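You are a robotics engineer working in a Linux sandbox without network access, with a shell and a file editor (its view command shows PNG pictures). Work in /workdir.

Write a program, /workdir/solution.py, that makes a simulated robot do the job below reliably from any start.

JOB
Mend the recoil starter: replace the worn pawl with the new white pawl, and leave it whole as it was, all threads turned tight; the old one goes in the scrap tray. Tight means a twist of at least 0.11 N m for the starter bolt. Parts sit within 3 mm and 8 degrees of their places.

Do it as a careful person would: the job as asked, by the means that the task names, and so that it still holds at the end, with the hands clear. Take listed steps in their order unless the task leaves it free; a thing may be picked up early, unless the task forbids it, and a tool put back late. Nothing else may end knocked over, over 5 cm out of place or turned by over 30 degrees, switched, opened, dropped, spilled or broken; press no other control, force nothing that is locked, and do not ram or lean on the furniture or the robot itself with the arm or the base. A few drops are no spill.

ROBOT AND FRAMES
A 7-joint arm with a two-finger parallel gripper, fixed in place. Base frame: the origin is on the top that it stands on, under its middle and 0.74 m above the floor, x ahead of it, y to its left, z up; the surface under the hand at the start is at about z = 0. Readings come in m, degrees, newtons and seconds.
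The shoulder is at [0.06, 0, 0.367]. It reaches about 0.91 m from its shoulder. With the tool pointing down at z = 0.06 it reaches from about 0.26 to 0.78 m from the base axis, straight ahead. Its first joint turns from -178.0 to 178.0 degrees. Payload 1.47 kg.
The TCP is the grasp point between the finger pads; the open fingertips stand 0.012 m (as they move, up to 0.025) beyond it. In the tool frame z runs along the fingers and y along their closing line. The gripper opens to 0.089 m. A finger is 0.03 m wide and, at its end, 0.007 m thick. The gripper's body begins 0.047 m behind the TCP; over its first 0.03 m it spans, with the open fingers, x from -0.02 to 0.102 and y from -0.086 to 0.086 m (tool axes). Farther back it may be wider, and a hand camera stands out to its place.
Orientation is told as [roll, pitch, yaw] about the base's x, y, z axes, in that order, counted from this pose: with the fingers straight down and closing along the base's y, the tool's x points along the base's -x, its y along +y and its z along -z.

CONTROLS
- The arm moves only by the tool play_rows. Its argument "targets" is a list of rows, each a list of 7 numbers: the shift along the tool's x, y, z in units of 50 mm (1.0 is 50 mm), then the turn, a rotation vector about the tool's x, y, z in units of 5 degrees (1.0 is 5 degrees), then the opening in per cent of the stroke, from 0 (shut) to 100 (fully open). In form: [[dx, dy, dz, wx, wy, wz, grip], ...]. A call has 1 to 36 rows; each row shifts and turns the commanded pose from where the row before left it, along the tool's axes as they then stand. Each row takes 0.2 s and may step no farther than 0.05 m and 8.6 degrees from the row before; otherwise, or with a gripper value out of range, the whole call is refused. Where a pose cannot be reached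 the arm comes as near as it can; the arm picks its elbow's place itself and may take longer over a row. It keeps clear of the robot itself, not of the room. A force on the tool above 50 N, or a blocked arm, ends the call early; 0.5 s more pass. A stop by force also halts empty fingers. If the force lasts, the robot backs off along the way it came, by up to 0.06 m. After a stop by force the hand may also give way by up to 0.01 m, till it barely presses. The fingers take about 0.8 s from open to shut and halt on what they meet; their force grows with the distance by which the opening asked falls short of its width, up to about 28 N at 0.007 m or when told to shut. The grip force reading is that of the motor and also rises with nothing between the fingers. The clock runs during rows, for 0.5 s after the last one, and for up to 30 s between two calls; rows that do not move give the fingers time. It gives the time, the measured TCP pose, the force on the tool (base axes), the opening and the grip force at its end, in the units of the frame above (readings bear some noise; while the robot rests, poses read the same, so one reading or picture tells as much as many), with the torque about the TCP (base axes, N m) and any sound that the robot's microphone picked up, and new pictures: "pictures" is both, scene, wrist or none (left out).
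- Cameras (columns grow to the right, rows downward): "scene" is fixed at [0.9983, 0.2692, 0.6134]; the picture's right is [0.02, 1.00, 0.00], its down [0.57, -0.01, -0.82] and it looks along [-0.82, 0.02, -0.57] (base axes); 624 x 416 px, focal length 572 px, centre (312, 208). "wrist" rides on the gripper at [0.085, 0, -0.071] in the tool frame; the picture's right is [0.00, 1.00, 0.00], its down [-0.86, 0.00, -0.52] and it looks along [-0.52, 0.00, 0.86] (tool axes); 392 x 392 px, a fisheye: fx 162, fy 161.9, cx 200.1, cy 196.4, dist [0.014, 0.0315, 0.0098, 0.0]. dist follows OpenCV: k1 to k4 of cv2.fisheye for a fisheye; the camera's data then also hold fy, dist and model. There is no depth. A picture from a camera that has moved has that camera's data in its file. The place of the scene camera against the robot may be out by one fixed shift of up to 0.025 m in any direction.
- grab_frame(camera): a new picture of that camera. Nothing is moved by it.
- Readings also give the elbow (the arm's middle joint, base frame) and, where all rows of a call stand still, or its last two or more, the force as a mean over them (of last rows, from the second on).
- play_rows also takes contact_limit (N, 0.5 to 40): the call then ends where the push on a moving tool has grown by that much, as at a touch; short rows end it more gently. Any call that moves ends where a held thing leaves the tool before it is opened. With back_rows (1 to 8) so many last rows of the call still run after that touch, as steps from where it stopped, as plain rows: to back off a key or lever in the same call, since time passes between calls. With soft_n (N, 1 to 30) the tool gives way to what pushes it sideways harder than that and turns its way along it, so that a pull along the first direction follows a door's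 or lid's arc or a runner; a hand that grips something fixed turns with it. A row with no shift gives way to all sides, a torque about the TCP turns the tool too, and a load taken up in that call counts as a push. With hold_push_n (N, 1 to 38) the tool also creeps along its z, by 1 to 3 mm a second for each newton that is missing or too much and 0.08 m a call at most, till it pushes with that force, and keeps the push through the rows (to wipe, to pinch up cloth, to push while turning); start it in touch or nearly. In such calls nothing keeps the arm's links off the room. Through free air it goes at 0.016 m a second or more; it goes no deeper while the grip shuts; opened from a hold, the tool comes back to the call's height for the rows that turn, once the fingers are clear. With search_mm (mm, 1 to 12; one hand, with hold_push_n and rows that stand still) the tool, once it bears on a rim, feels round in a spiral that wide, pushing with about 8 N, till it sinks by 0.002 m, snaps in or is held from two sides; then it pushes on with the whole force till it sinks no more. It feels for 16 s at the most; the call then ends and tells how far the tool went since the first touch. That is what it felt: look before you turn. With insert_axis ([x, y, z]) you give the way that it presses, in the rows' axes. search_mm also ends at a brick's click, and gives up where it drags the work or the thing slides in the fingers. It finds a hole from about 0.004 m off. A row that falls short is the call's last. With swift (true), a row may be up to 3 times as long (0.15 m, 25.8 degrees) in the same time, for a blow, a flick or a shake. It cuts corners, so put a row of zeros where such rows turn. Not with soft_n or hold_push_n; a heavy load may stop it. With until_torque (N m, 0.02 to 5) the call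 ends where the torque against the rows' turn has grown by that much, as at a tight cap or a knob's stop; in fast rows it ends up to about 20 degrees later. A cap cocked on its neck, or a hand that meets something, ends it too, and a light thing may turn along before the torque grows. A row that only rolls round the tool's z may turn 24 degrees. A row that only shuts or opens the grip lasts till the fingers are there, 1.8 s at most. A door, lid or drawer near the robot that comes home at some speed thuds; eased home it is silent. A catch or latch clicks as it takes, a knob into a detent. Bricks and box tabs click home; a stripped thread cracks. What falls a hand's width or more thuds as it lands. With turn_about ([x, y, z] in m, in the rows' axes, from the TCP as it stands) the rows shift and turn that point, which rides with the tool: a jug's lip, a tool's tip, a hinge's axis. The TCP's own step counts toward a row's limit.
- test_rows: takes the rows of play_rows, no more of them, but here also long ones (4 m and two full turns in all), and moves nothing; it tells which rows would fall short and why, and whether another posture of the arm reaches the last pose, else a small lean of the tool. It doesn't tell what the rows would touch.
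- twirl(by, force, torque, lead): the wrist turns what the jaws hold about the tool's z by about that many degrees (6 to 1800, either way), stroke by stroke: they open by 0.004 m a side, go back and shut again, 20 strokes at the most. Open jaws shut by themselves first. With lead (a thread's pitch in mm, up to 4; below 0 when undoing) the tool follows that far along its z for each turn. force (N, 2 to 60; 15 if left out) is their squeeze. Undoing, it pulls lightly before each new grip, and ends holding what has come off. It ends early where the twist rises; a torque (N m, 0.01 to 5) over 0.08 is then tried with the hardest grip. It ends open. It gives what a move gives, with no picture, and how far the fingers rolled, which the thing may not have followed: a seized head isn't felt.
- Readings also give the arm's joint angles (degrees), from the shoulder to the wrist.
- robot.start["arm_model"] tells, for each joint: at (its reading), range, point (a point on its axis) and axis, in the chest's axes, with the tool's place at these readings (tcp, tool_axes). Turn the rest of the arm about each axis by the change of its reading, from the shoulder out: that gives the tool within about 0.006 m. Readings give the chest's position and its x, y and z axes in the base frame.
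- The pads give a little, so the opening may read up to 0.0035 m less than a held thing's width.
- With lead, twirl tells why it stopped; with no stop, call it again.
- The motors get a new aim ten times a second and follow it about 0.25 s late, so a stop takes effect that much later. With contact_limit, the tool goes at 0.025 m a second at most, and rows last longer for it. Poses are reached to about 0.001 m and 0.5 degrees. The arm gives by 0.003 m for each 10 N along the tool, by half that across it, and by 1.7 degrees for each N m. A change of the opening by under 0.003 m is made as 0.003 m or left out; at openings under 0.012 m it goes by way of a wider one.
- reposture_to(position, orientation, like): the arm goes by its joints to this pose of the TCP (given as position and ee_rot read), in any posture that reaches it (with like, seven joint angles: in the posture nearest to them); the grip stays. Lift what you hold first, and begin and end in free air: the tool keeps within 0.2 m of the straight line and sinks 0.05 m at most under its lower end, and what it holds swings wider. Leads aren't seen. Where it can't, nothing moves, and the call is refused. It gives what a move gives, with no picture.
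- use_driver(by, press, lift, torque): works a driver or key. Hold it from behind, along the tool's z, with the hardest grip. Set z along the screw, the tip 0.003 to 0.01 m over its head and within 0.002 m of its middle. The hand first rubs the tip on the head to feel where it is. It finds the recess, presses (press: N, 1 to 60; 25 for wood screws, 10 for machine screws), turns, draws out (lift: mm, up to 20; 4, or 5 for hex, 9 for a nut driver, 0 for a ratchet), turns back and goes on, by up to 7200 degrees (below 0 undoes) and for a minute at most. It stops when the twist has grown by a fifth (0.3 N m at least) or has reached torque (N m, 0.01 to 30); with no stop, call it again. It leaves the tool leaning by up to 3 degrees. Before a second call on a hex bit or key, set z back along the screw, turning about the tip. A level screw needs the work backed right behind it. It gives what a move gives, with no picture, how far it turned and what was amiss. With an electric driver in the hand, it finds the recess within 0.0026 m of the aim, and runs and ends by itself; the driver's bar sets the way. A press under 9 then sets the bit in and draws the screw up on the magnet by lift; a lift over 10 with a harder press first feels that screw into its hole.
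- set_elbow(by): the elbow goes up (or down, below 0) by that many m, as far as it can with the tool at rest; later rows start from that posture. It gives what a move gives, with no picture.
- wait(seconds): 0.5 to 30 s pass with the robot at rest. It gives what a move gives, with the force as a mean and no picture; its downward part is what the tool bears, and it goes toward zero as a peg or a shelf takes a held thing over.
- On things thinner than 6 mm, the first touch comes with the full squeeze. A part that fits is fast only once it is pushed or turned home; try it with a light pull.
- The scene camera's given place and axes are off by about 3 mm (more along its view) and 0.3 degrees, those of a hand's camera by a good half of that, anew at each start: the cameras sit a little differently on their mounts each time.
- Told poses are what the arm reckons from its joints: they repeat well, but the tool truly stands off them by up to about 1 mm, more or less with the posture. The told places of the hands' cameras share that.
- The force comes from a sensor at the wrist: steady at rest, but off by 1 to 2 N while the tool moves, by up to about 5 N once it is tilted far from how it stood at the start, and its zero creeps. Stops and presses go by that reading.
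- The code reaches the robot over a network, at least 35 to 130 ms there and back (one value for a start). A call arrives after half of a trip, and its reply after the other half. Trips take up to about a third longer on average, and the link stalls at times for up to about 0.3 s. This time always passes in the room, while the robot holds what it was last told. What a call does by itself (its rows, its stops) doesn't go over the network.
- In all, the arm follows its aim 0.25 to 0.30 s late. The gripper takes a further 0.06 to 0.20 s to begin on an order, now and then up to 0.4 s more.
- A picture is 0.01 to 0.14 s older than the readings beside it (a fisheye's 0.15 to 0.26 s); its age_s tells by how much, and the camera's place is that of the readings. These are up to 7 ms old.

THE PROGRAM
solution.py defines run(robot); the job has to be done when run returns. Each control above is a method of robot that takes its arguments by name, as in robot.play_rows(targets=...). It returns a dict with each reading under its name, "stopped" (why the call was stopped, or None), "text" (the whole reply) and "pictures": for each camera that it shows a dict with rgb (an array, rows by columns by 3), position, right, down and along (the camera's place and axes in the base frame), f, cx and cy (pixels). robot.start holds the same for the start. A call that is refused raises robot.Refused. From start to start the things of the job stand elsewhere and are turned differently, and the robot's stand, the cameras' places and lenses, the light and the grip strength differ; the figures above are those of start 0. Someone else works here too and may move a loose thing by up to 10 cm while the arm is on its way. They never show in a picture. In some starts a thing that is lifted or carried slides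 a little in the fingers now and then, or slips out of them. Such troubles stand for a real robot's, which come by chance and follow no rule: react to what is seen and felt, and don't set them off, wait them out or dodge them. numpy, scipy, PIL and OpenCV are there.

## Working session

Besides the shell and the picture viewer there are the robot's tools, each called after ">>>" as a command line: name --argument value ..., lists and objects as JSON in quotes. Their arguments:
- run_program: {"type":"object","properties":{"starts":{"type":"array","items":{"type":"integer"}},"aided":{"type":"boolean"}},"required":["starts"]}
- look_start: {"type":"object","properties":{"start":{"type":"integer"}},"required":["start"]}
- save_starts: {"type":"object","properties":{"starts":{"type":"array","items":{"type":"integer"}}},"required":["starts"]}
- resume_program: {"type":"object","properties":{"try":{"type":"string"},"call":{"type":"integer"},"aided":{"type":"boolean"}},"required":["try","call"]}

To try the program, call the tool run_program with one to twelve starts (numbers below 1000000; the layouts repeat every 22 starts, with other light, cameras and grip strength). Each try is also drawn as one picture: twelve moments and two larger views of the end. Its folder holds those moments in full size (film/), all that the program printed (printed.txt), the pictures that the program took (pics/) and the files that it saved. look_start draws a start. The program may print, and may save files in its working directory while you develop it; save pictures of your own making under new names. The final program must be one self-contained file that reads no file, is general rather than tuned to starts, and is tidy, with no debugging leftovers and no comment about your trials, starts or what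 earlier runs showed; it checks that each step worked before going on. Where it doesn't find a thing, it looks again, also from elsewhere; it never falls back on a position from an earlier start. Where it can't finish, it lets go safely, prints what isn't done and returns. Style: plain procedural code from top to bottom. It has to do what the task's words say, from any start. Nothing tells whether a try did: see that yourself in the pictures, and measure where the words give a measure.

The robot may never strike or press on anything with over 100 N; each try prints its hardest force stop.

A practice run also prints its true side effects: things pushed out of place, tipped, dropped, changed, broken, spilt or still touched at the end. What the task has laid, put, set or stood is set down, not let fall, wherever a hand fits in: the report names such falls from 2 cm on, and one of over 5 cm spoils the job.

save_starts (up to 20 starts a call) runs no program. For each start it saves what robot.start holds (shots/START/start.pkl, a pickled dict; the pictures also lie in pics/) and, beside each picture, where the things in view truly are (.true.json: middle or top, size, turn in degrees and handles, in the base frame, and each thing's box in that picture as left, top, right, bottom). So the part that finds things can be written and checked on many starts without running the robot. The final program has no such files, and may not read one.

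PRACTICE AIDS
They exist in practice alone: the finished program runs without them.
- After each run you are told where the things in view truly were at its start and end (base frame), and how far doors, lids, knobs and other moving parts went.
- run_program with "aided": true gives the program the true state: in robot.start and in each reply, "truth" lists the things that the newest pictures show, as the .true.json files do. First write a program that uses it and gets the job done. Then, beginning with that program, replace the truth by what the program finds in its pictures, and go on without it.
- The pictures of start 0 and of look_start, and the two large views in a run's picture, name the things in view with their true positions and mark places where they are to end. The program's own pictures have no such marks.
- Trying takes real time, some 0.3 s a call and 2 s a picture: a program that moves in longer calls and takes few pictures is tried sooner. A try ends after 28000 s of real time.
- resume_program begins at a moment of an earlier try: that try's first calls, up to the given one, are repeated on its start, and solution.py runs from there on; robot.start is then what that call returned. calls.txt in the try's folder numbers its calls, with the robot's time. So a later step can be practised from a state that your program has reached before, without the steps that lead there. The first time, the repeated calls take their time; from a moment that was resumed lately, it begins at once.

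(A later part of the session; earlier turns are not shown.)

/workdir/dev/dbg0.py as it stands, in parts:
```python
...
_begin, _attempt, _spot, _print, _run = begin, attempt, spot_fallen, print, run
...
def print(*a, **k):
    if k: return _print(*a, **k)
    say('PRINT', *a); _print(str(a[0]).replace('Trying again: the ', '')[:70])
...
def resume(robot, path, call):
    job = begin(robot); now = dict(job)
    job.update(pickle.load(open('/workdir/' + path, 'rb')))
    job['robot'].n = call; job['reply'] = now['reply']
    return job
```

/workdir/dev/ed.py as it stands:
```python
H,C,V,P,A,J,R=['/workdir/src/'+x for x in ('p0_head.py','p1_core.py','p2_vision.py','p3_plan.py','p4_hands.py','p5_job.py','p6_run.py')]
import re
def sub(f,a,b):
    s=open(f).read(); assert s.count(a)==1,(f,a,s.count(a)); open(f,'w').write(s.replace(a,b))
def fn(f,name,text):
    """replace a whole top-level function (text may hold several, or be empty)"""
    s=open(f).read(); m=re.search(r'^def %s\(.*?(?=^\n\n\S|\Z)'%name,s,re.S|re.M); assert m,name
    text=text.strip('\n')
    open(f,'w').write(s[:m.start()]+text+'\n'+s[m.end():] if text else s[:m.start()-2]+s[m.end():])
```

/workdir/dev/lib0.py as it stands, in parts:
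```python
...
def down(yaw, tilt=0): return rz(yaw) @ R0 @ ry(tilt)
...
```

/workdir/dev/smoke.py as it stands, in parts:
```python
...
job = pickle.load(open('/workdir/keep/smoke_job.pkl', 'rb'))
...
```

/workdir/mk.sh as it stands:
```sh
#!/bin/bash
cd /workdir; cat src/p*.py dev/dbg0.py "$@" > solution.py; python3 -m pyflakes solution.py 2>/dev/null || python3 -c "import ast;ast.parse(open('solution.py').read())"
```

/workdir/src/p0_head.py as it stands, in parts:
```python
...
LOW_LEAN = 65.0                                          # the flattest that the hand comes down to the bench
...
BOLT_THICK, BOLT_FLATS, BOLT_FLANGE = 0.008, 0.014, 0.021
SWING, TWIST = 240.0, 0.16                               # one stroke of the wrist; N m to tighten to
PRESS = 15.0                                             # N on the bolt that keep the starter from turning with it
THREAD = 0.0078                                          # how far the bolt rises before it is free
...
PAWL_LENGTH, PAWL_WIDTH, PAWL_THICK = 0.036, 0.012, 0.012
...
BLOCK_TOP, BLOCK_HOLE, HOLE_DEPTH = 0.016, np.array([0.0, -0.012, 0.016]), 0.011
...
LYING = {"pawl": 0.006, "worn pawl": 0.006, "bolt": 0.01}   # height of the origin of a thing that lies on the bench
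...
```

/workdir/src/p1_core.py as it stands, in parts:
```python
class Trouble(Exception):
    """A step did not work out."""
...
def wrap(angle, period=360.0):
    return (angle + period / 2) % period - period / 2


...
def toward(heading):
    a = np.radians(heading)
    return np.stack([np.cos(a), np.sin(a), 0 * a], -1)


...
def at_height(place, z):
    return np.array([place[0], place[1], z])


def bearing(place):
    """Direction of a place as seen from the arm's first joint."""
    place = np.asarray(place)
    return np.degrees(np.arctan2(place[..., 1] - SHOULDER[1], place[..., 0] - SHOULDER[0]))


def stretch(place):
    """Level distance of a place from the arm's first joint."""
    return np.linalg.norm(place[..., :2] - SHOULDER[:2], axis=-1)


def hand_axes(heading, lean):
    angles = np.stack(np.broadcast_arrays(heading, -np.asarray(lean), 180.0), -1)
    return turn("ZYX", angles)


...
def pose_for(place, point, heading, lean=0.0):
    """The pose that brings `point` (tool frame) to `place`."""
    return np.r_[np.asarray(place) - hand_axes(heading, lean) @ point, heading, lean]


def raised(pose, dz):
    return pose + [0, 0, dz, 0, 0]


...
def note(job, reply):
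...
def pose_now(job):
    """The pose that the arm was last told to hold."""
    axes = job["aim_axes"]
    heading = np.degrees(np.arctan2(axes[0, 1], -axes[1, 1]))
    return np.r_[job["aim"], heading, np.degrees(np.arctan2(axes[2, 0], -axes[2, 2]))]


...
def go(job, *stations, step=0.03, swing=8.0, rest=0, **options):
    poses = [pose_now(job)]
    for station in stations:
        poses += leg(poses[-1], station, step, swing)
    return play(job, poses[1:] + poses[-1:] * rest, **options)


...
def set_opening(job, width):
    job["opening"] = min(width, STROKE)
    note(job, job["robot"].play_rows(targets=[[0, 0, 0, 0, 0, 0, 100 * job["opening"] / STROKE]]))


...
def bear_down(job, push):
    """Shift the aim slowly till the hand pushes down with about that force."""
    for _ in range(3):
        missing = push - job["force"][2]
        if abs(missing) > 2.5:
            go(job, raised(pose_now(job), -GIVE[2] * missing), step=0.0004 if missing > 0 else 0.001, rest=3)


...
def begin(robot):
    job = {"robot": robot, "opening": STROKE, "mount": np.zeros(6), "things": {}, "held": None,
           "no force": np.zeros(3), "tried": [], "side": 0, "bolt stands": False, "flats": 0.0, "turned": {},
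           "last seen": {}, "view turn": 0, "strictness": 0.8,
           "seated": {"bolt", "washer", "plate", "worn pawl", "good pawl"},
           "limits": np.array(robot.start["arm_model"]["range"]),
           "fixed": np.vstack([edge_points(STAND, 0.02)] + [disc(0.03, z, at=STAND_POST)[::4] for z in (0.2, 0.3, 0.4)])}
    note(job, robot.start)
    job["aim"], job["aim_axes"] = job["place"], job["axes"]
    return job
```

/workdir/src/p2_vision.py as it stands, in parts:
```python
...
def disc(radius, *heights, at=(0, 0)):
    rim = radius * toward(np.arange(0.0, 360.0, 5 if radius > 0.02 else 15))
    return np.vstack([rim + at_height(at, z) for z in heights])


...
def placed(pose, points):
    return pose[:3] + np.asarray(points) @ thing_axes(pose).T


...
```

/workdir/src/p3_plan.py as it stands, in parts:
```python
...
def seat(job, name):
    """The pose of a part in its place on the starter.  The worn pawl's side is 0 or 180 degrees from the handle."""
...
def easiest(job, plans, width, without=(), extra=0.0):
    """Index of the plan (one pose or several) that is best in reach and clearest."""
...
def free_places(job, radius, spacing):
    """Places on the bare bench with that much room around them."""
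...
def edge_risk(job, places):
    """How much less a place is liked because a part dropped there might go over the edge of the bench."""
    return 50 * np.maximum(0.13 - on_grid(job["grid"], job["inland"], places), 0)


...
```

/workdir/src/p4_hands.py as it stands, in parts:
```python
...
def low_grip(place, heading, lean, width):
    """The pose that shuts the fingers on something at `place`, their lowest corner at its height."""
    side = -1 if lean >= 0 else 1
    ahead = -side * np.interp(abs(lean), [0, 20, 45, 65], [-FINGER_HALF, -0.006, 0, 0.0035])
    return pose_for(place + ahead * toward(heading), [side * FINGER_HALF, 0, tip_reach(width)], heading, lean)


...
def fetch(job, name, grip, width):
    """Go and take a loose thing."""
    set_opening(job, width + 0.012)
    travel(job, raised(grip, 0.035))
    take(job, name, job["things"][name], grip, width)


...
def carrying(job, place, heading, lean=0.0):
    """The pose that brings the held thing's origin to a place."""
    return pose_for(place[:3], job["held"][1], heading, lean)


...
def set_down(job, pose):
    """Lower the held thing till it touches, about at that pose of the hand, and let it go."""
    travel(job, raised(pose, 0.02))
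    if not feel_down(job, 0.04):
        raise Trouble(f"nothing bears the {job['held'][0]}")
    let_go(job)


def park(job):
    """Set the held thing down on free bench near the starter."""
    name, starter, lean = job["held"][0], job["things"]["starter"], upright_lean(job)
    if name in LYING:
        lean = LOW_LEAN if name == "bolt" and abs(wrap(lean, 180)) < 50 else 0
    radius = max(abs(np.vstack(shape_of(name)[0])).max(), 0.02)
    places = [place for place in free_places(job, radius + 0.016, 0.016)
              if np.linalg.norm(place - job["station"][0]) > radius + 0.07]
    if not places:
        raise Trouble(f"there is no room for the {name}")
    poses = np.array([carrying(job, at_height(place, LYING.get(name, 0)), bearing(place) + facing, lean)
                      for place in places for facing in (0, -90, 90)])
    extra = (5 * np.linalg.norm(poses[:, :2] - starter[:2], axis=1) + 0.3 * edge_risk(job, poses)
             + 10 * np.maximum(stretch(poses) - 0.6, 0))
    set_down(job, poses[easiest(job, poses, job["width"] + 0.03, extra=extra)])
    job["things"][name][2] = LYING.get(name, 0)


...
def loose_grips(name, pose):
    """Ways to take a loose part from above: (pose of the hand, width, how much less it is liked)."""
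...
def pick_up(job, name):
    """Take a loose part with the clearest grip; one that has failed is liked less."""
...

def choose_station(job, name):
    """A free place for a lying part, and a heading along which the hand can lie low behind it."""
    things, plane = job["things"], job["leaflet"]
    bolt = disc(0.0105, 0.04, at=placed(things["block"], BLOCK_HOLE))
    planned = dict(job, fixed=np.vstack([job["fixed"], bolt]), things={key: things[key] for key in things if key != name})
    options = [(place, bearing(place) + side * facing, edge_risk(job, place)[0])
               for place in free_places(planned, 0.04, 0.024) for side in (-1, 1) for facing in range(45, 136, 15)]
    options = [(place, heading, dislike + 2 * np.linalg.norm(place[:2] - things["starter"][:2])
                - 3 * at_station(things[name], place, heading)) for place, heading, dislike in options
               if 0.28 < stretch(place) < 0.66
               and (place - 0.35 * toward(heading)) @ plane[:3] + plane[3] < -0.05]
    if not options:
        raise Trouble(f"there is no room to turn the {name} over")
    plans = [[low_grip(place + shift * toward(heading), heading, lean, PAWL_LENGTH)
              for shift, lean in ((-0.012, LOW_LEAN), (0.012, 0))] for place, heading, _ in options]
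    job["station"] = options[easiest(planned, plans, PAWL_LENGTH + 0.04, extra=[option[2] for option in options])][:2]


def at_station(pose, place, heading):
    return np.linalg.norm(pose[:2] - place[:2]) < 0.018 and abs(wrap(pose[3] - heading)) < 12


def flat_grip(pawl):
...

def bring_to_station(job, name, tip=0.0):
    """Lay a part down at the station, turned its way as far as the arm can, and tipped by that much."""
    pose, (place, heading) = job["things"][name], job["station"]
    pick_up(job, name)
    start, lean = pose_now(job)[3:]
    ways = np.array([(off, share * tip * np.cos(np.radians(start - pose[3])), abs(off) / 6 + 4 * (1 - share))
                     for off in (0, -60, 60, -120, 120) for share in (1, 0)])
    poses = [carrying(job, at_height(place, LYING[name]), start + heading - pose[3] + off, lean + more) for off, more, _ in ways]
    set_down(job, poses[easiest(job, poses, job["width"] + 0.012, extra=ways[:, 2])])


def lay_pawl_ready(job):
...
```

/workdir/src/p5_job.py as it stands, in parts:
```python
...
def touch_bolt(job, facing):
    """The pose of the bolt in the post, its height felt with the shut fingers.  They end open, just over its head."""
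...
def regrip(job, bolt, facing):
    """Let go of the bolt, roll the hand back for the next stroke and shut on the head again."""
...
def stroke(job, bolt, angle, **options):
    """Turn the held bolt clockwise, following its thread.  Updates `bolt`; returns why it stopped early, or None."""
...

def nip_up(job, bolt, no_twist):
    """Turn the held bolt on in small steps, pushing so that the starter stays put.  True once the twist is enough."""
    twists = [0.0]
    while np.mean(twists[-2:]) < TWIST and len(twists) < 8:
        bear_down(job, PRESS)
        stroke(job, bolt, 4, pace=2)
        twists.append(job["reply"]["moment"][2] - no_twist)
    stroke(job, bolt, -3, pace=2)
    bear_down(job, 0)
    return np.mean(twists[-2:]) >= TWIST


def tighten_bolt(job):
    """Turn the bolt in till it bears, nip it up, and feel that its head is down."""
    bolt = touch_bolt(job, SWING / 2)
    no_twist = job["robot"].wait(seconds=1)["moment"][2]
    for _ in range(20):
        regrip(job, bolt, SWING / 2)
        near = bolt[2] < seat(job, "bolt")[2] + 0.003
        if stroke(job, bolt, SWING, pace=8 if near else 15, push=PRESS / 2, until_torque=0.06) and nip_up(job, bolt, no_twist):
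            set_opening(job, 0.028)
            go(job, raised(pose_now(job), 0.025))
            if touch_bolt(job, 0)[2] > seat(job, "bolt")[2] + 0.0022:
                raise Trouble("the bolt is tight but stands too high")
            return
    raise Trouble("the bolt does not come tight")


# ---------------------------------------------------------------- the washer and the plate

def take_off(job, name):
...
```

```bash
cd /workdir; ./lg 043_start50 26 68 150 | grep -v "set_opening\|recognise\|let_go" | head -60; grep -c . runs/043_start50/log.txt; grep "= find" runs/043_start50/log.txt | head -12 | cut -c1-70
```

```text
 #14 play 19.6 [0.3557, 0.5102, 0.3096] [12.2 0. ] err [-0.3 0.2 -0.3] F [-0.2, -0.2, 0.0] M 0.0 w 0.0887 
 #16 play 23.7 [0.2891, 0.3677, 0.1504] [-61.8 -0. ] err [ 0.2 -0.8 0.3] F [-0.1, 0.0, 0.1] M 0.01 w 0.0887 
 #18 play 27.6 [0.2889, 0.368, 0.1046] [18.2 0. ] err [ 0.1 -0.6 -0.3] F [-0.2, -0.2, 0.0] M 0.01 w 0.0887 
 #19 play[8] 28.6 [0.2895, 0.3688, 0.1001] [18.2 0. ] err [0.6 0.1 0.1] F [-0.2, -0.3, 0.1] M 0.0 w 0.0887 
 #21 play 32.6 [0.289, 0.3687, 0.1503] [98.2 -0. ] err [ 0.2 -0. 0.3] F [0.0, -0.2, 0.0] M 0.0 w 0.0887 
 = find [ 0.6015 0.4949 0.006 267.3533 180. ]
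#29 choose_station pawl
 #31 play 59.9 [0.5966, 0.4956, 0.0988] [-2.6 15. ] err [-0.5 0.4 -0.1] F [-0.2, -0.2, 0.2] M 0.0 w 0.0244 
 #32 play[8] 62.9 [0.5971, 0.495, 0.0624] [-2.6 15. ] err [-0.1 -0.1 -0.6] F [-0.2, -0.3, 0.4] M 0.01 w 0.0244 
#32 take pawl [ 0.6015 0.4949 0.006 267.3533 180. ] [ 0.5972 0.4951 0.0281 357.3533 15. ] 0.0120
 #33 play[3] 68.8 [0.5958, 0.4957, 0.028] [-2.6 15. ] err [-1.2 0.5 0.2] F [-0.4, -0.2, 0.9] M 0.01 w 0.0244 stopped in row 27
#34 shut_on pawl [ 0.6015 0.4949 0.0059 267.3533 180. ] 0.0120
 #36 play[5] 72.2 [0.5959, 0.4954, 0.044] [-2.6 15. ] err [-0.9 0.2 0.1] F [-0.2, -0.1, 0.2] M 0.0 w 0.0125 
#36 set_down [ 0.2414 0.2192 0.029 -188.6598 15. ]
 #37 play 79.7 [0.2413, 0.2183, 0.0793] [171.3 15. ] err [-0. -0.7 0.2] F [0.2, 0.1, -0.4] M 0.01 w 0.0125 
 #38 play[8] 82.5 [0.2413, 0.2185, 0.0493] [171.3 15. ] err [-0. -0.6 0.2] F [0.2, 0.4, -0.4] M 0.01 w 0.0125 
 #39 play[3] 86.3 [0.2416, 0.2185, 0.0289] [171.3 15. ] err [ 0.2 -0.5 0.2] F [0.3, -0.1, 0.3] M 0.0 w 0.0125 stopped in row 16
 #41 play 88.7 [0.2412, 0.218, 0.0541] [171.3 15. ] err [-0.1 -0.8 0.4] F [0.3, 0.2, -0.4] M 0.01 w 0.0241 
#41 find pawl 81.0276
 #42 play 92.3 [0.2872, 0.1503, 0.0998] [126.2 0. ] err [ 0.6 -0.4 0.7] F [0.1, -0.1, 0.0] M -0.01 w 0.0241 
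 = find [ 0.2359 0.2191 0.006 82.5084 180. ]
 #45 play 98.8 [0.2403, 0.2181, 0.0995] [ -7.5 -15. ] err [ 0.1 -0.4 0.3] F [0.2, 0.3, -0.5] M 0.01 w 0.0241 
 #46 play[8] 102.0 [0.2401, 0.2188, 0.063] [ -7.5 -15. ] err [-0. 0.2 -0.1] F [0.2, 0.0, -0.5] M 0.0 w 0.0241 
#46 take pawl [ 0.2359 0.2191 0.006 82.5084 180. ] [ 0.2402 0.2186 0.0281 352.5084 -15. ] 0.0120
 #47 play[3] 107.8 [0.2404, 0.2185, 0.0281] [ -7.5 -15. ] err [ 0.2 -0.1 0.1] F [0.1, -0.1, 0.0] M -0.01 w 0.0241 stopped in row 26
 #48 play 108.5 [0.2406, 0.2186, 0.0291] [ -7.5 -15. ] err [0.3 0. 0.1] F [0.1, -0.1, -0.6] M -0.01 w 0.0241 
#48 shut_on pawl [ 0.2359 0.2191 0.006 82.5084 180. ] 0.0120
 #50 play[5] 110.9 [0.2406, 0.2181, 0.0446] [ -7.5 -15. ] err [ 0.3 -0.4 0.5] F [0.3, 0.0, -0.5] M 0.0 w 0.0125 
#50 set_down [ 0.2407 0.2193 0.0291 -8.6598 -15. ]
 #51 play 112.8 [0.241, 0.2188, 0.0491] [ -8.7 -15. ] err [ 0.3 -0.4 -0. ] F [0.3, 0.2, -0.6] M 0.0 w 0.0125 
 #52 play[3] 116.5 [0.2409, 0.2192, 0.0291] [ -8.7 -15. ] err [ 0.2 -0. 0.1] F [0.1, 0.1, -0.3] M 0.01 w 0.0125 stopped in row 16
 #54 play 118.9 [0.2411, 0.2185, 0.0541] [ -8.7 -15. ] err [ 0.3 -0.6 0.1] F [0.2, -0.1, -0.6] M 0.0 w 0.0241 
#54 find pawl 81.5084
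 #55 play 124.8 [0.287, 0.1519, 0.0986] [126.3 0. ] err [ 0.4 0.4 -0.3] F [0.0, -0.2, 0.3] M 0.0 w 0.0241 
 #58 play 131.2 [0.241, 0.2185, 0.0986] [ -7.9 -15. ] err [-0.1 -0. -0.3] F [0.3, 0.0, -0.4] M 0.0 w 0.0241 
 #59 play[8] 134.2 [0.2414, 0.2185, 0.0631] [ -7.9 -15. ] err [ 0.2 -0. -0.1] F [0.3, -0.1, -0.3] M 0.0 w 0.0241 
#59 take pawl [ 0.2369 0.2191 0.006 82.104 180. ] [ 0.2411 0.2185 0.0281 352.104 -15. ] 0.0120
 #60 play[3] 139.9 [0.2421, 0.2184, 0.0281] [ -7.9 -15. ] err [ 0.8 -0.1 0.1] F [0.1, -0.2, 0.2] M -0.01 w 0.0241 stopped in row 26
 #61 play 140.7 [0.2422, 0.2186, 0.0291] [ -7.9 -15. ] err [0.8 0.1 0.1] F [0.2, 0.2, -0.5] M 0.01 w 0.0241 
#61 shut_on pawl [ 0.2369 0.2191 0.006 82.104 180. ] 0.0120
 #63 play[5] 143.3 [0.2414, 0.2181, 0.0441] [ -7.9 -15. ] err [-0. -0.3 0.1] F [-0.1, 0.2, -0.4] M -0.01 w 0.0125 
#63 set_down [ 0.2412 0.2192 0.0291 -8.6598 -15. ]
 #64 play 145.2 [0.2411, 0.2191, 0.0489] [ -8.7 -15. ] err [-0.1 -0.1 -0.2] F [0.2, 0.1, -0.5] M -0.01 w 0.0125 
 #65 play[3] 149.0 [0.242, 0.2192, 0.0291] [ -8.7 -15. ] err [0.7 0. 0.1] F [0.3, -0.1, -0.3] M 0.0 w 0.0125 stopped in row 16
 #67 play 151.2 [0.2417, 0.2187, 0.0539] [ -8.7 -15. ] err [ 0.3 -0.4 -0.1] F [0.2, 0.1, -0.6] M 0.0 w 0.0241 
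#67 find pawl 81.7040
 #68 play 157.0 [0.2874, 0.1516, 0.0984] [126.2 -0. ] err [ 0.3 0.2 -0.5] F [0.0, -0.2, 0.1] M 0.0 w 0.0241 
 #71 play 163.5 [0.241, 0.2192, 0.0984] [ -7.2 -15. ] err [ 0.3 0.2 -0.4] F [0.3, 0.0, -0.4] M -0.01 w 0.0241 
 #72 play[8] 166.5 [0.2407, 0.2193, 0.063] [ -7.1 -15. ] err [-0. 0.3 -0.2] F [0.0, 0.0, -0.5] M 0.0 w 0.0241 
#72 take pawl [ 0.2365 0.2194 0.006 82.857 180. ] [ 0.2407 0.2189 0.0281 352.857 -15. ] 0.0120
 #73 play[3] 172.2 [0.242, 0.2194, 0.0283] [ -7.1 -15. ] err [1.1 0.4 0.1] F [0.3, 0.0, -0.1] M -0.01 w 0.0241 stopped in row 26
 #74 play 173.0 [0.2416, 0.219, 0.0291] [ -7.1 -15. ] err [ 0.6 0. -0.1] F [-0.1, -0.1, -0.5] M 0.0 w 0.0241 
#74 shut_on pawl [ 0.2365 0.2194 0.0062 82.857 180. ] 0.0120
 #76 play[5] 175.3 [0.2417, 0.2191, 0.0438] [ -7.1 -15. ] err [ 0.6 0.1 -0.3] F [0.1, -0.3, -0.6] M -0.02 w 0.0125 
#76 set_down [ 0.2411 0.2192 0.0289 -8.6598 -15. ]
 #77 play 177.2 [0.2415, 0.2191, 0.0488] [ -8.7 -15. ] err [ 0.4 -0.1 -0.1] F [0.2, 0.2, -0.5] M 0.0 w 0.0125 
 #78 play[3] 180.8 [0.2425, 0.2199, 0.0291] [ -8.7 -15. ] err [1.2 0.6 0.1] F [0.3, 0.0, 0.0] M 0.0 w 0.0125 stopped in row 15
 #80 play 183.2 [0.2415, 0.2186, 0.0537] [ -8.7 -15. ] err [ 0.1 -0.6 -0.2] F [0.1, 0.0, -0.3] M -0.01 w 0.0241 
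#80 find pawl 81.8570
 #81 play 189.1 [0.2887, 0.1523, 0.0987] [126.2 0. ] err [ 0.9 0.3 -0.2] F [-0.1, -0.1, -0.1] M 0.0 w 0.0241 
2045
   = find [  0.6015   0.4949   0.006  267.3533 180.    ]
   = find [  0.2359   0.2191   0.006   82.5084 180.    ]
   = find [  0.2369   0.2191   0.006   82.104  180.    ]
   = find [  0.2365   0.2194   0.006   82.857  180.    ]
   = find [  0.2373   0.2196   0.006   82.6218 180.    ]
   = find [  0.2364   0.2195   0.006   82.8433 180.    ]
   = find [  0.2373   0.2192   0.006   82.6214 180.    ]
   = find [  0.2371   0.2188   0.006   82.6882 180.    ]
   = find [  0.2372   0.2198   0.006   82.2853 180.    ]
   = find [  0.2373   0.2203   0.006   82.2727 180.    ]
   = find [  0.2375   0.2197   0.006   82.8052 180.    ]
   = find [  0.2366   0.2194   0.006   82.4718 180.    ]
```

```bash
cd /workdir && cat > /tmp/ed4.py <<'EOF'
exec(open('/workdir/dev/ed.py').read())
fn(A, 'pick_up', '''def pick_up(job, name, ends_of=lambda grip: [(grip, 0.0)]):
    """Take a loose part with the clearest grip; one that has failed is liked less.

    `ends_of` lists the poses in which a grip may end, and how much less each is liked.  Gives the best of them.
    """
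    ways = [(grip, end, width, dislike + more)
            for grip, width, dislike in loose_grips(name, job["things"][name]) for end, more in ends_of(grip)]
    grips, ends, widths, extra = (np.array(column) for column in zip(*ways))
    for tried in job["tried"]:
        extra += 8 * (np.linalg.norm((grips - tried)[:, :3], axis=1) < 0.005) * (abs(wrap(grips[:, 3] - tried[3], 180)) < 20)
    best = easiest(job, raised(np.stack([grips, ends], 1), 0.003), widths + 0.012, (name,), extra)
    job["tried"].append(grips[best])
    fetch(job, name, grips[best], widths[best])
    job["tried"].pop()
    return ends[best]
''')
fn(A, 'bring_to_station', '''def bring_to_station(job, name, tip=0.0):
    """Lay a part down at the station, turned its way as far as the arm can, and tipped by that much."""
    def ends_of(grip):
        point, more = (pose[:3] - grip[:3]) @ hand_axes(*grip[3:]), tip * np.cos(np.radians(grip[3] - pose[3]))
        return [(pose_for(place, point, grip[3] + heading - pose[3] + off, grip[4] + lean), abs(off) / 6 + 4 * (lean != more))
                for off in (0, -60, 60, -120, 120) for lean in {more, 0}]

    pose, place, heading = job["things"][name], at_height(job["station"][0], LYING[name]), job["station"][1]
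    end = pick_up(job, name, ends_of)
    set_down(job, carrying(job, place, *end[3:]))
''')
fn(A, 'choose_station', '''def choose_station(job, name):
    """A free place for a lying part, and a heading along which the hand can lie low behind it.

    Each use makes a station a little less liked, so that the tries do not all fail at the same one.
    """
    def dislike(place, heading):
        return (edge_risk(job, place)[0] + 2 * np.linalg.norm(place[:2] - things["starter"][:2])
                + 0.6 * sum(np.linalg.norm(place - used) < 0.05 for used, _ in job["stations"])
                - 3 * at_station(things[name], place, heading))

    things, plane = job["things"], job["leaflet"]
    bolt = disc(BOLT_FLANGE / 2, 0.04, at=placed(things["block"], BLOCK_HOLE))
    planned = dict(job, fixed=np.vstack([job["fixed"], bolt]), things={key: things[key] for key in things if key != name})
    options = [(place, heading) for place in free_places(planned, 0.04, 0.024) if 0.28 < stretch(place) < 0.66
               for side in (-1, 1) for heading in bearing(place) + side * np.arange(45, 136, 15)
               if (place - 0.35 * toward(heading)) @ plane[:3] + plane[3] < -0.05]
    if not options:
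        raise Trouble(f"there is no room to turn the {name} over")
    plans = [[low_grip(place + shift * toward(heading), heading, lean, PAWL_LENGTH)
              for shift, lean in ((-0.012, LOW_LEAN), (0.012, 0))] for place, heading in options]
    job["stations"].append(options[easiest(planned, plans, PAWL_LENGTH + 0.04, extra=[dislike(*option) for option in options])])
''')
import re
for f in (A, J, R, P):
    s = open(f).read(); open(f, 'w').write(s.replace('job["station"]', 'job["stations"][-1]'))
sub(C, '"last seen": {}, ', '"stations": [], "last seen": {}, ')
EOF
python3 /tmp/ed4.py; sed -i "s/^G\['choose_station'\].*/job['stations'] = []; import time; t0 = time.time(); G['choose_station'](job, 'pawl'); print(job['stations'], time.time() - t0)\nG['fetch'] = lambda job, name, grip, width: job.update(held=[name, G['UP'] * .02]) or print(grip); G['set_down'] = lambda job, pose: print(pose); t0 = time.time(); G['bring_to_station'](job, 'pawl'); print(time.time() - t0); job['held'] = None; G['pick_up'](job, 'washer')/" dev/smoke.py; ./mk.sh dev/e0.py; ./ck; grep -n 'stations' src/*.py | cut -c1-140; a=$(grep "STEP insert_bolt" runs/043_start51/log.txt | awk '{print $NF}'); ./lq 043_start51 "STEP tighten" 14 12 1 120; grep "spin" runs/043_start51/log.txt | grep -v "spin\[24\]" | tail -90 | sed 's/.*#\([0-9]*\) spin\(\[[^]]*\]\).*, \(0\.[0-9]*\)\] \[.*F \(\[.*\]\) M \([^ ]*\) w \([^ ]*\) q [^]]*\] *\(.\{0,17\}\).*/\1 \2 \3 \5 \6/' | tr -d ' ' | awk '{printf "%s ", $0}' | cut -c1-100
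```

```text
unused []
[ 0.666   0.1332  0.     -4.8117  0.    ] [0.6136 0.0322 0.099  3.3286 0.    ] 155
[(array([ 0.682, -0.01 ,  0.   ]), np.float64(74.0789253414494))] 0.24156594276428223
[  0.673   -0.0073   0.0251 344.1257   0.    ]
[  0.682   -0.01     0.026  344.0789   0.    ]
0.031085729598999023
[ 0.4823  0.15    0.0247 19.8537 -0.    ]
smoke ok
src/p1_core.py:199:def go(job, *stations, step=0.03, swing=8.0, rest=0, **options):
src/p1_core.py:201:    for station in stations:
src/p1_core.py:251:           "stations": [], "last seen": {}, "view turn": 0, "strictness": 0.8,
src/p4_hands.py:129:              if np.linalg.norm(place - job["stations"][-1][0]) > radius + 0.07]
src/p4_hands.py:223:                + 0.6 * sum(np.linalg.norm(place - used) < 0.05 for used, _ in job["stations"])
src/p4_hands.py:236:    job["stations"].append(options[easiest(planned, plans, PAWL_LENGTH + 0.04, extra=[dislike(*option) for option in opt
src/p4_hands.py:255:    pose, place, heading = job["things"][name], at_height(job["stations"][-1][0], LYING[name]), job["stations"][-1][1]
src/p4_hands.py:266:        place, heading = job["stations"][-1]
src/p4_hands.py:284:        if at_station(pose, *job["stations"][-1]) and pose[4] < 88:
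 #256 set_opening 522.8 [0.5485 0.3645 0.0568] [37.8 0. ] F [-0.2 -0.3 0.0] w 0.0141 q [54 52 -20 90 24 42 -15] 
 #257 play[5] 524.0 [0.5483 0.3645 0.0716] [37.8 0. ] F [0.2 -0.4 0.0] w 0.0141 q [54 50 -21 91 23 44 -15] 
#257 hover starter <lambda>
 #258 play 529.0 [0.3709 0.2534 0.128] [159.2 -0. ] F [0.2 -0.2 -0.3] w 0.0141 q [41 10 -2 143 0 27 -120] 
 H bolt [0.3707 0.2534 0.0982 -170.9984 -0.0244] [([0.372 0.254 0.093] 129.0 2)]
 = hover [0.3703 0.2526 0.0002 395.1278 0. ]
#259 fit_in [0.3706 0.2525 0.113 159.1533 0. ] 0.0130
 #260 play[4] 530.7 [0.37 0.253 0.1166] [159.2 0. ] F [0.2 -0.5 0.1] w 0.0141 q [41 12 -1 144 1 24 -120] 
 #261 play[3] 534.1 [0.3697 0.2527 0.0993] [159.2 0. ] F [-0.2 -0.7 0.2] w 0.0141 q [44 15 -4 144 3 21 -122] stopped in 
#261 let_go
 #262 set_opening 535.3 [0.3706 0.2526 0.0992] [159.2 0. ] F [0.2 -0.3 0.1] w 0.0259 q [44 15 -4 144 3 21 -122] 
 #263 play 536.5 [0.3702 0.253 0.1245] [159.2 0. ] F [0.0 -0.3 0.0] w 0.0259 q [44 10 -5 144 2 26 -121] 
 T recoil starter [0.377 0.257 0.031] 35.0 0 [0.0 0.061]
 T starter bolt [0.372 0.254 0.093] 129.0 2 [0.076 0.111]
STEP tighten_bolt call 263
#263 touch_bolt 120.0000
 #264 set_opening 537.8 [0.3702 0.2531 0.1245] [159.2 0. ] F [0.0 -0.4 -0.1] w 0.0 q [44 10 -5 144 2 26 -122] 
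#264 hover starter <lambda>
 #265 play 539.6 [0.3703 0.253 0.1225] [159. -0.] F [0.0 -0.5 -0.1] w 0.0 q [44 11 -4 144 2 25 -122] 
 = hover [0.3702 0.2527 0.0001 395.1196 0. ]
 #267 play[3] 543.1 [0.3701 0.253 0.106] [159. -0.] F [0.0 -0.1 -0.2] w 0.0 q [44 14 -4 144 2 22 -122] stopped in row 14
 #268 play 543.9 [0.3701 0.2528 0.1108] [159. -0.] F [0.1 -0.3 -0.2] w 0.0 q [44 13 -4 144 2 23 -122] 
 #269 set_opening 545.1 [0.3701 0.2528 0.1107] [159. -0.] F [0.1 -0.2 -0.2] w 0.028 q [44 13 -4 144 2 23 -122] 
 = touch_bolt [0.3702 0.2527 0.0695 -171.0056 0. ]
 #271 set_opening 547.5 [0.3701 0.2528 0.1108] [159. -0.] F [0.2 -0.3 -0.2] w 0.028 q [44 13 -4 144 2 23 -122] 
 #272 play[4] 549.7 [0.3701 0.2529 0.0996] [159. 0.] F [0.2 -0.1 -0.1] w 0.028 q [43 15 -4 144 3 21 -122] 
 #273 set_opening 550.9 [0.3701 0.2528 0.0995] [159. 0.] F [0.2 -0.4 0.1] w 0.0141 q [43 15 -4 144 3 21 -122] 
358[2]0.08830.140.0157 359[2]0.08810.140.0157 361[2]0.0880.140.016 362[2]0.08790.10.016 363[2]0.0879
```

```bash
cd /workdir && cat > dev/nip.py <<'EOF'
import re, sys, glob
for f in sorted(sum((glob.glob('runs/%s*/log.txt' % a) for a in sys.argv[1:]), [])):
    t = open(f).read(); out = []
    for blk in re.findall(r'#\d+ nip_up .*?= nip_up \w+', t, re.S):
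        zero = float(blk.split('\n')[0].split()[-1])
        rows = re.findall(r'spin\[2\] \S+ \[.*?\].*? F \[.*?, (\S+)\] M (\S+) w (\S+)', blk)
        out.append(' '.join('%.0f/%.0f' % (100 * (float(m) - zero), float(w) * 1e4 - 140) for z, m, w in rows[:-1]))
    print(f.split('/')[1], len(out), ' | '.join(out[:3] + out[3:][-2:]))
EOF
python3 dev/nip.py 043 037 034 029
```

```text
029_start22 0 
029_start23 0 
029_start24 0 
029_start25 0 
029_start26 0 
029_start27 0 
029_start28 0 
029_start29 0 
029_start30 0 
029_start31 0 
029_start32 0 
029_start33 0 
034_start34 0 
034_start35 0 
034_start36 0 
034_start37 0 
034_start38 0 
034_start39 0 
034_start40 0 
034_start41 0 
034_start42 0 
034_start43 0 
037_start28 0 
037_start31 0 
037_start32 0 
037_start35 0 
037_start37 0 
037_start38 0 
037_start41 0 
037_start43 0 
043_start44 0 
043_start45 0 
043_start47 0 
043_start48 0 
043_start49 0 
043_start50 0 
043_start51 0 
043_start52 0 
043_start53 0 
043_start54 0 
043_start56 0 
043_start58 0 
```

```bash
cd /workdir && grep "nip_up" runs/043_start51/log.txt | head -3; sed -i 's/= nip_up \\w+/= nip_up/' dev/nip.py; python3 dev/nip.py 043 037 034 029 | cut -c4-
```

```text
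#310 nip_up [  0.3702   0.2527   0.0621 -48.3001   0.    ] -0.0100
   = nip_up .
#330 nip_up [  0.3702   0.2527   0.0621 166.9997   0.    ] -0.0100
_start22 1 12/1 15/1 20/1
_start23 1 8/0 10/4 14/4 23/4
_start24 1 13/0 15/4 15/4 20/4
_start25 0 
_start26 1 7/0 7/3 13/3 19/3
_start27 1 9/0 18/3 17/3
_start28 0 
_start29 1 12/4 14/4 18/4
_start30 1 12/-1 15/-1 21/4
_start31 1 13/0 13/4 13/4 20/4
_start32 1 9/-1 15/3 17/3 24/3
_start33 1 16/1 15/4 16/4 20/4
_start34 1 6/0 14/3 14/3 21/3
_start35 0 
_start36 1 11/1 15/1 17/3
_start37 1 11/0 16/3 20/3
_start38 2 2/0 2/0 3/0 3/0 2/0 2/0 2/0 | 16/4 19/4
_start39 1 9/0 16/0 18/4
_start40 1 10/0 12/0 16/4 22/4
_start41 1 14/0 18/4
_start42 1 11/1 12/5 18/5 27/5
_start43 2 2/1 2/1 2/1 0/1 1/1 1/1 1/1 | 10/1 9/4 15/4 15/4 27/4
_start28 1 11/1 19/4 18/4
_start31 1 13/0 15/4 17/4 13/4 26/4
_start32 1 9/-1 12/3 17/3 17/3
_start35 1 10/0 17/4 19/4
_start37 1 13/0 18/3 18/3
_start38 2 1/0 2/0 2/0 2/0 2/0 2/0 2/0 | 4/0 8/0 6/4 6/4 29/4
_start41 1 13/4 19/4
_start43 3 2/1 1/1 2/1 2/1 2/1 2/1 2/1 | 2/1 2/1 2/1 1/1 2/1 2/1 3/1 | 10/1 14/4 20/4
_start44 1 6/-1 10/-1 12/4 22/4
_start45 3 10/-1 12/3 16/3 15/9 15/12 11/15 13/15 | 11/21 11/21 12/21 10/21 10/21 6/21 6/15 | 16/3 15/9 17/12
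_start47 2 -1/0 0/0 -1/0 -2/0 0/0 0/0 1/0 | 7/0 16/3 16/3
_start48 1 11/0 12/0 17/4 18/4
_start49 1 16/-1 12/-1 19/5 23/5
_start50 0 
_start51 13 10/1 13/4 12/4 14/7 12/12 14/17 13/17 | 12/17 11/20 13/20 11/20 11/20 11/20 7/20 | 16/4 12/7 13/12 15/17 15/17 15/20 11/20 | 1/20 -1/20 2/20 1/17 1/17 1/12 -2/7 | 20/4 19/4
_start52 1 9/1 15/4 16/4 20/4
_start53 1 13/1 15/4 16/4 23/7
_start54 2 1/1 -1/1 -1/1 0/1 -1/1 2/1 -1/1 | 8/1 17/4 21/4
_start56 1 11/1 18/4 19/4
_start58 3 3/-1 3/-1 3/-1 3/-1 3/-1 3/-1 3/-1 | 3/-1 3/-1 3/-1 3/-1 3/-1 3/-1 3/-1 | 10/-1 18/3 22/3
```

```bash
cd /workdir && sed -n '/^#310 nip_up/,+3p' runs/043_start51/log.txt | cut -c1-160; grep -B2 "^#310 nip_up" runs/043_start51/log.txt | cut -c1-200; cat > dev/e18.py <<'EOF'

def run(robot):
    job = resume(robot, 'runs/043_start51/job_263.pkl', 310)
    note(job, robot.start); job['aim'], job['aim_axes'] = job['place'], job['axes']; job['opening'] = 0
    bolt = np.array([0.3702, 0.2527, 0.0621, -48.3, 0])
    def yaw(tag):
        T = {t['name']: t['yaw'] for t in robot.grab_frame(camera='wrist')['truth']}
        _print(tag, T.get('starter bolt'), T.get('recoil starter'), job['reply']['moment'], job['reply']['contact_force'], job['width'], job['reply']['finger_force'])
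        bolt[3] = T['starter bolt'] + 0
    yaw('start')
    _print(nip_up(job, bolt, -0.01)); yaw('nip')
    for pace, until in ((4, .15), (4, .2), (8, .2)):
        regrip(job, bolt, 0); bear_down(job, PRESS); h = pose_now(job)[3]; yaw('gripped')
        s = stroke(job, bolt, 16, pace=pace, until_torque=until); _print(pace, until, s and s[:40], h - pose_now(job)[3]); yaw('fast')
        stroke(job, bolt, -3, pace=2); bear_down(job, 0)
    regrip(job, bolt, 0); bear_down(job, PRESS); yaw('gripped')
    r = note(job, robot.twirl(by=30, force=60, torque=0.22)); _print(r['stopped'], r['text'][-700:]); yaw('twirl')
EOF
./mk.sh dev/e18.py && ./ck | tail -1
```

```text
#310 nip_up [  0.3702   0.2527   0.0621 -48.3001   0.    ] -0.0100
#310 bear_down 15.0000
    #311 play 670.0 [0.3708, 0.2527, 0.0924] [-78.3  -0. ] err [ 0.  -0.1  4.2] F [-3.7, -2.9, 12.4] M -0.02 w 0.0141 q [94, 27, -49, 140, 46, 29, 84] 
    #312 spin[2] 671.1 [0.3709, 0.2527, 0.0921] [-82.3  -0. ] err [ 0.1 -0.1  3.9] F [-3.6, -2.6, 11.9] M 0.09 w 0.0141 q [94, 27, -50, 140, 46, 30, 87] 
    #309 set_opening 659.2 [0.3702, 0.253, 0.0935] [159.   0.] err [0.  0.3 0.5] F [0.4, -0.3, 0.0] M 0.0 w 0.0141 q [46, 16, -6, 143, 4, 20, -123] 
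    #310 spin[8, 7.5, 0.06] 666.6 [0.3707, 0.2527, 0.0925] [-78.3  -0. ] err [0. 0. 0.] F [-0.2, -0.2, 0.4] M -0.1 w 0.0141 q [94, 27, -50, 140, 46, 29, 84] stopped in row 34: the torque grew by the a
#310 nip_up [  0.3702   0.2527   0.0621 -48.3001   0.    ] -0.0100
smoke ok
```

>>> resume_program --try "043_start51" --call 310 --aided true

```text
start 51: the program ran to its end; ended at 730 s after 47 calls; force stops 0; side effects: none; picture: runs/044_start51/film.png
truly, at the start (base frame, m): recoil starter middle [0.377, 0.257, 0.031], turned 35.0 degrees; white pawl middle [0.576, 0.325, 0.011], turned 83.0 degrees; guide plate middle [0.371, 0.252, 0.051], turned 35.0 degrees; brake washer middle [0.371, 0.252, 0.059], turned 35.0 degrees; starter bolt middle [0.371, 0.252, 0.057], turned 35.0 degrees; worn pawl middle [0.388, 0.279, 0.032], turned 35.0 degrees; scrap top [0.497, 0.511, 0.004], turned 31.0 degrees; starter leaflet middle [0.038, 0.533, 0.133], turned 23.0 degrees; scrap tray middle [0.497, 0.511, 0.015], turned 31.0 degrees; pawl block middle [0.543, 0.375, 0.008], turned 31.0 degrees
truly, at the end (base frame, m): recoil starter middle [0.38, 0.25, 0.031], turned -8.0 degrees; white pawl middle [0.403, 0.259, 0.032], turned -8.0 degrees; guide plate middle [0.372, 0.251, 0.051], turned -9.0 degrees; brake washer middle [0.373, 0.252, 0.059], turned -9.0 degrees; starter bolt middle [0.372, 0.252, 0.057], turned 79.0 degrees; worn pawl middle [0.498, 0.511, 0.011], turned -39.0 degrees; scrap top [0.497, 0.511, 0.004], turned 31.0 degrees; pawl block middle [0.543, 0.374, 0.008], turned 30.0 degrees; scrap tray middle [0.497, 0.511, 0.015], turned 31.0 degrees; starter leaflet middle [0.038, 0.533, 0.133], turned 23.0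 degrees
start 132.0 35.0 [0.01, 0.01, -0.1] [-0.2, -0.2, 0.4] 0.0141 20.0
True
nip 122.0 34.0 [0.14, 0.04, 0.03] [2.2, 1.1, 1.7] 0.0144 20.1
gripped 122.0 34.0 [-0.01, 0.08, -0.03] [-3.8, -3.8, 13.5] 0.0141 20.3
4 0.15 stopped in row 3: the torque grew by the 2.6999113626580957
fast 121.0 34.0 [0.03, 0.0, -0.03] [0.7, -0.8, 0.0] 0.0144 20.3
gripped 121.0 34.0 [-0.02, 0.04, -0.04] [-2.5, -3.9, 13.1] 0.0141 19.9
4 0.2 stopped in row 3: the torque grew by the 5.399813125891168
fast 121.0 34.0 [0.03, 0.0, 0.05] [0.3, -0.5, -0.1] 0.0144 19.3
gripped 121.0 34.0 [-0.03, 0.08, 0.02] [-4.1, -3.5, 13.0] 0.0141 19.8
8 0.2 None 15.999999999999996
fast 109.0 22.0 [0.07, 0.0, 0.15] [-0.6, -0.3, 8.6] 0.0144 19.4
gripped 109.0 22.0 [-0.03, 0.07, 0.04] [-3.9, -2.5, 12.9] 0.0141 19.7
None time: 729.6
position: [0.3688, 0.2523, 0.0925]
ee_rot: [-0.2, 0.1, 167.1]
contact_force: [0.1, -0.5, -0.2]
mean force: [-0.1, -0.59, -0.03]
moment: [0.06, 0.02, -0.01]
width: 0.0224
finger_force: 0.1
joint angles: [73.8, 19.3, -30.8, 142.8, 26.4, 22.4, 32.8]
elbow: [0.1251, 0.1258, 0.6292]
chest position: [0.0001, -0.0001, 0.3669]
chest axes: [[1.0, 0.0, 0.0], [0.0, 1.0, 0.0], [0.0, 0.0, 1.0]]
fingers rolled: 30.0
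strokes: 1
twirl 79.0 -8.0 [0.06, 0.02, -0.01] [0.1, -0.5, -0.2] 0.0224 0.1
```

```bash
cd /workdir; cat > /tmp/ed5.py <<'EOF'
exec(open('/workdir/dev/ed.py').read())
sub(H, """SWING, TWIST = 240.0, 0.16                               # one stroke of the wrist; N m to tighten to
""", """SWING = 240.0                                            # one stroke of the wrist
TWIST, LEAST_TWIST = 0.16, 0.13                          # N m to tighten to, and what will do if the fingers give no more
""")
fn(J, 'nip_up', '''def nip_up(job, bolt, no_twist):
    """Turn the held bolt on in small steps, pushing so that the starter stays put.  Gives the most twist that lasted.

    It ends early where the corners of the head force the fingers apart.
    """
    twists, most = [0.0], 0.0
    while most < TWIST and len(twists) < 8 and job["width"] < BOLT_FLATS + 0.001:
        bear_down(job, PRESS)
        stroke(job, bolt, 4, pace=2)
        twists.append(job["reply"]["moment"][2] - no_twist)
        most = max(most, np.mean(twists[-2:]))
    lag = 30 - np.degrees(np.arccos(min(job["width"] / BOLT_FLATS * np.cos(np.radians(30)), 1)))
    stroke(job, bolt, -3, pace=2)
    bolt[3] += max(lag - 3, 0)
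    bear_down(job, 0)
    return most
''')
fn(J, 'tighten_bolt', '''def tighten_bolt(job):
    """Turn the bolt in till it bears, nip it up, and feel that its head is down."""
    bolt = touch_bolt(job, SWING / 2)
    no_twist, twists = job["robot"].wait(seconds=1)["moment"][2], [0.0, 0.0]
    for _ in range(20):
        regrip(job, bolt, SWING / 2)
        near = bolt[2] < seat(job, "bolt")[2] + 0.003
        if stroke(job, bolt, SWING, pace=8 if near else 15, push=PRESS / 2, until_torque=0.06):
            twists = sorted(twists + [nip_up(job, bolt, no_twist)])
        if twists[-1] >= TWIST or twists[-2] >= LEAST_TWIST:
            set_opening(job, 0.028)
            go(job, raised(pose_now(job), 0.025))
            if touch_bolt(job, 0)[2] > seat(job, "bolt")[2] + 0.0022:
                raise Trouble("the bolt is tight but stands too high")
            print(f"The bolt is tightened to {twists[-1]:.2f} N m.")
            return
    raise Trouble("the bolt does not come tight")
''')
EOF
python3 /tmp/ed5.py; ./lq 043_start54 "do not come down" 6 1 1 130;  ./lq 043_start54 "do not come down" 3 0 2 130; grep -B3 "arm was stopped" runs/043_start54/log.txt | cut -c1-250;  ./lq 043_start54 "pawl slipped" 5 0 1 130;  ./lq 043_start54 "bolt slipped" 4 0 1 130
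```

```text
#155 hover starter <lambda>
 #156 play 353.0 [0.1637 -0.2208 0.1069] [-136.3 0. ] F [0.5 0.1 0.2] w 0.0205 q [-100 -11 44 173 28 17 53] 
 = hover [0.1251 -0.2169 0.0006 312.2918 0. ]
#157 take worn pawl [0.1535 -0.2303 0.038 312.2918 0. ] [0.1633 -0.221 0.0605 -136.2082 0. ] 0.0120
#157 come_down worn pawl [0.1633 -0.221 0.0605 -136.2082 0. ]
 #158 play[4] 355.0 [0.1639 -0.2206 0.0911] [-136.2 0. ] F [0.5 0.4 -0.2] w 0.0205 q [-106 -5 48 174 20 10 59] stopped in row 7: t
PRINT Trying again: the fingers do not come down beside the worn pawl
#158 free_hand
#164 take worn pawl [0.1533 -0.2302 0.0379 312.2599 0. ] [0.1631 -0.2209 0.0603 -136.2401 0. ] 0.0120
#164 come_down worn pawl [0.1631 -0.2209 0.0603 -136.2401 0. ]
 #165 play[4] 369.0 [0.1657 -0.2239 0.0837] [-136.2 0. ] F [0.4 0.1 0.0] w 0.0205 q [-114 -1 51 173 2 7 70] stopped in row 10
PRINT Trying again: the fingers do not come down beside the worn pawl
    #167 set_opening 371.3 [0.1661, -0.2244, 0.0839] [-136.2    0. ] err [ 0.3 -0.5 -0. ] F [0.2, 0.1, -0.2] M -0.01 w 0.0885 q [-114, -1, 51, 173, 2, 7, 70] 
#167 locate worn pawl
    #168 play 373.6 [0.2077, -0.1995, 0.1292] [-152.4    0.1] err [ 0.1 -0.1  0.2] F [0.3, 0.2, 0.0] M -0.01 w 0.0885 q [-90, -21, 48, 172, 36, 26, 76] stopped in row 7: the arm was blocked (arm near the robot's body); the
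PRINT Trying again: the arm was stopped on its way: stopped in row 7: the arm was blocked (arm near the robot's body); the commanded pose is now the measured one
#193 shut_on pawl [0.2741 -0.4267 0.0059 55.6916 90. ] 0.0360
 #194 set_opening 429.7 [0.2636 -0.4425 0.0247] [55.7 65. ] F [0.9 -0.6 0.1] w 0.0361 q [-96 78 21 62 19 94 -145] 
 #195 play[5] 430.9 [0.2639 -0.4422 0.0404] [55.7 65. ] F [1.3 -0.3 -0.3] w 0.0361 q [-96 75 21 65 19 94 -144] 
#195 hover starter <lambda>
 #196 play 432.1 [0.2637 -0.4423 0.102] [55.8 64.7] F [0.8 -0.3 0.0] w 0.0 q [-98 66 22 72 21 95 -142] stopped in row 4: the held 
PRINT Trying again: the pawl slipped from the fingers
 #284 set_opening 614.0 [0.3537 -0.5264 0.0569] [-59.6 -0. ] F [-0.2 0.6 -0.1] w 0.0141 q [-66 48 6 93 -6 39 3] 
 #285 play[5] 615.5 [0.3533 -0.5265 0.0722] [-59.6 -0. ] F [-0.2 0.5 -0.3] w 0.0141 q [-66 46 6 94 -6 40 2] 
#285 hover starter <lambda>
 #286 play 617.8 [0.2533 -0.4225 0.1279] [-20.5 0. ] F [0.1 0.3 -0.6] w 0.0 q [-79 19 13 130 -8 31 -39] stopped in row 9: the held
PRINT Trying again: the bolt slipped from the fingers
```

```bash
cd /workdir && for n in 1 2 3; do ./lq 043_start49 "pawl slipped" 4 0 $n 130; done; ./lq 043_start49 "not in the fingers" 4 0 1 130; grep "= locate" runs/043_start49/log.txt
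```

```text
 #170 set_opening 375.7 [0.4323 0.3208 0.0261] [146.2 65. ] F [0.2 -1.5 -1.0] w 0.036 q [10 68 13 80 36 81 -148] 
 #171 play[5] 377.0 [0.4318 0.3207 0.0404] [146.2 65. ] F [0.0 -1.4 -1.3] w 0.036 q [10 66 14 82 36 82 -147] 
#171 hover starter <lambda>
 #172 play 378.3 [0.4314 0.3204 0.1007] [146.4 64.7] F [0.1 -1.5 -1.5] w 0.0099 q [8 57 15 87 36 84 -145] stopped in row 4: the he
PRINT Trying again: the pawl slipped from the fingers
 #258 set_opening 569.8 [0.4319 0.3205 0.0261] [145.7 65. ] F [0.3 -2.0 -1.0] w 0.036 q [15 67 7 80 41 84 -151] 
 #259 play[5] 571.0 [0.4327 0.3205 0.0407] [145.7 65. ] F [0.5 -1.9 -1.3] w 0.036 q [14 65 7 81 41 84 -150] 
#259 hover starter <lambda>
 #260 play 573.3 [0.4323 0.3199 0.0997] [145.6 28.5] F [-0.1 -1.6 -1.0] w 0.0135 q [31 34 0 111 33 52 -139] stopped in row 9: the 
PRINT Trying again: the pawl slipped from the fingers
 #287 set_opening 628.7 [0.4422 0.3715 0.0267] [124.7 0. ] F [-0.4 -1.6 -0.3] w 0.0119 q [54 43 -9 111 15 27 -91] 
 #288 play[5] 630.0 [0.4423 0.3718 0.0414] [124.7 0. ] F [-0.4 -1.4 -0.3] w 0.0119 q [54 41 -10 112 14 28 -90] 
#288 set_down [0.4132 0.3225 0.0262 57.6695 0. ]
 #289 play 632.7 [0.4138 0.3239 0.0457] [60.4 0. ] F [-0.6 -1.8 -0.5] w 0.0 q [66 36 -22 123 31 25 -40] stopped in row 11: the hel
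PRINT Trying again: the pawl slipped from the fingers
 #190 play[3] 419.0 [0.431 0.291 0.0257] [101. 0.] F [-0.5 -0.8 -0.2] w 0.0244 q [47 36 -7 125 13 19 -73] stopped in row 25
 #191 play 419.9 [0.431 0.2912 0.0267] [101. 0.] F [-0.6 -0.9 -0.3] w 0.0244 q [47 36 -7 125 13 19 -73] 
#191 shut_on pawl [0.4293 0.3008 0.0066 191.0163 270. ] 0.0120
 #192 set_opening 421.2 [0.431 0.2912 0.0266] [101. 0.] F [-0.6 -0.9 -0.3] w 0.0 q [47 36 -7 125 13 19 -73] 
PRINT Trying again: the pawl is not in the fingers
   = locate [  0.4292   0.3006   0.0071 190.8194 270.    ]
   = locate [  0.4524   0.2441   0.0072 188.5816 270.    ]
   = locate [  0.4372   0.3786   0.0077 214.7083  90.    ]
   = locate [  0.4225   0.3402   0.0074 169.8619  90.    ]
   = locate [ 0.3532  0.3249  0.0012 -0.1994  0.452 ]
```

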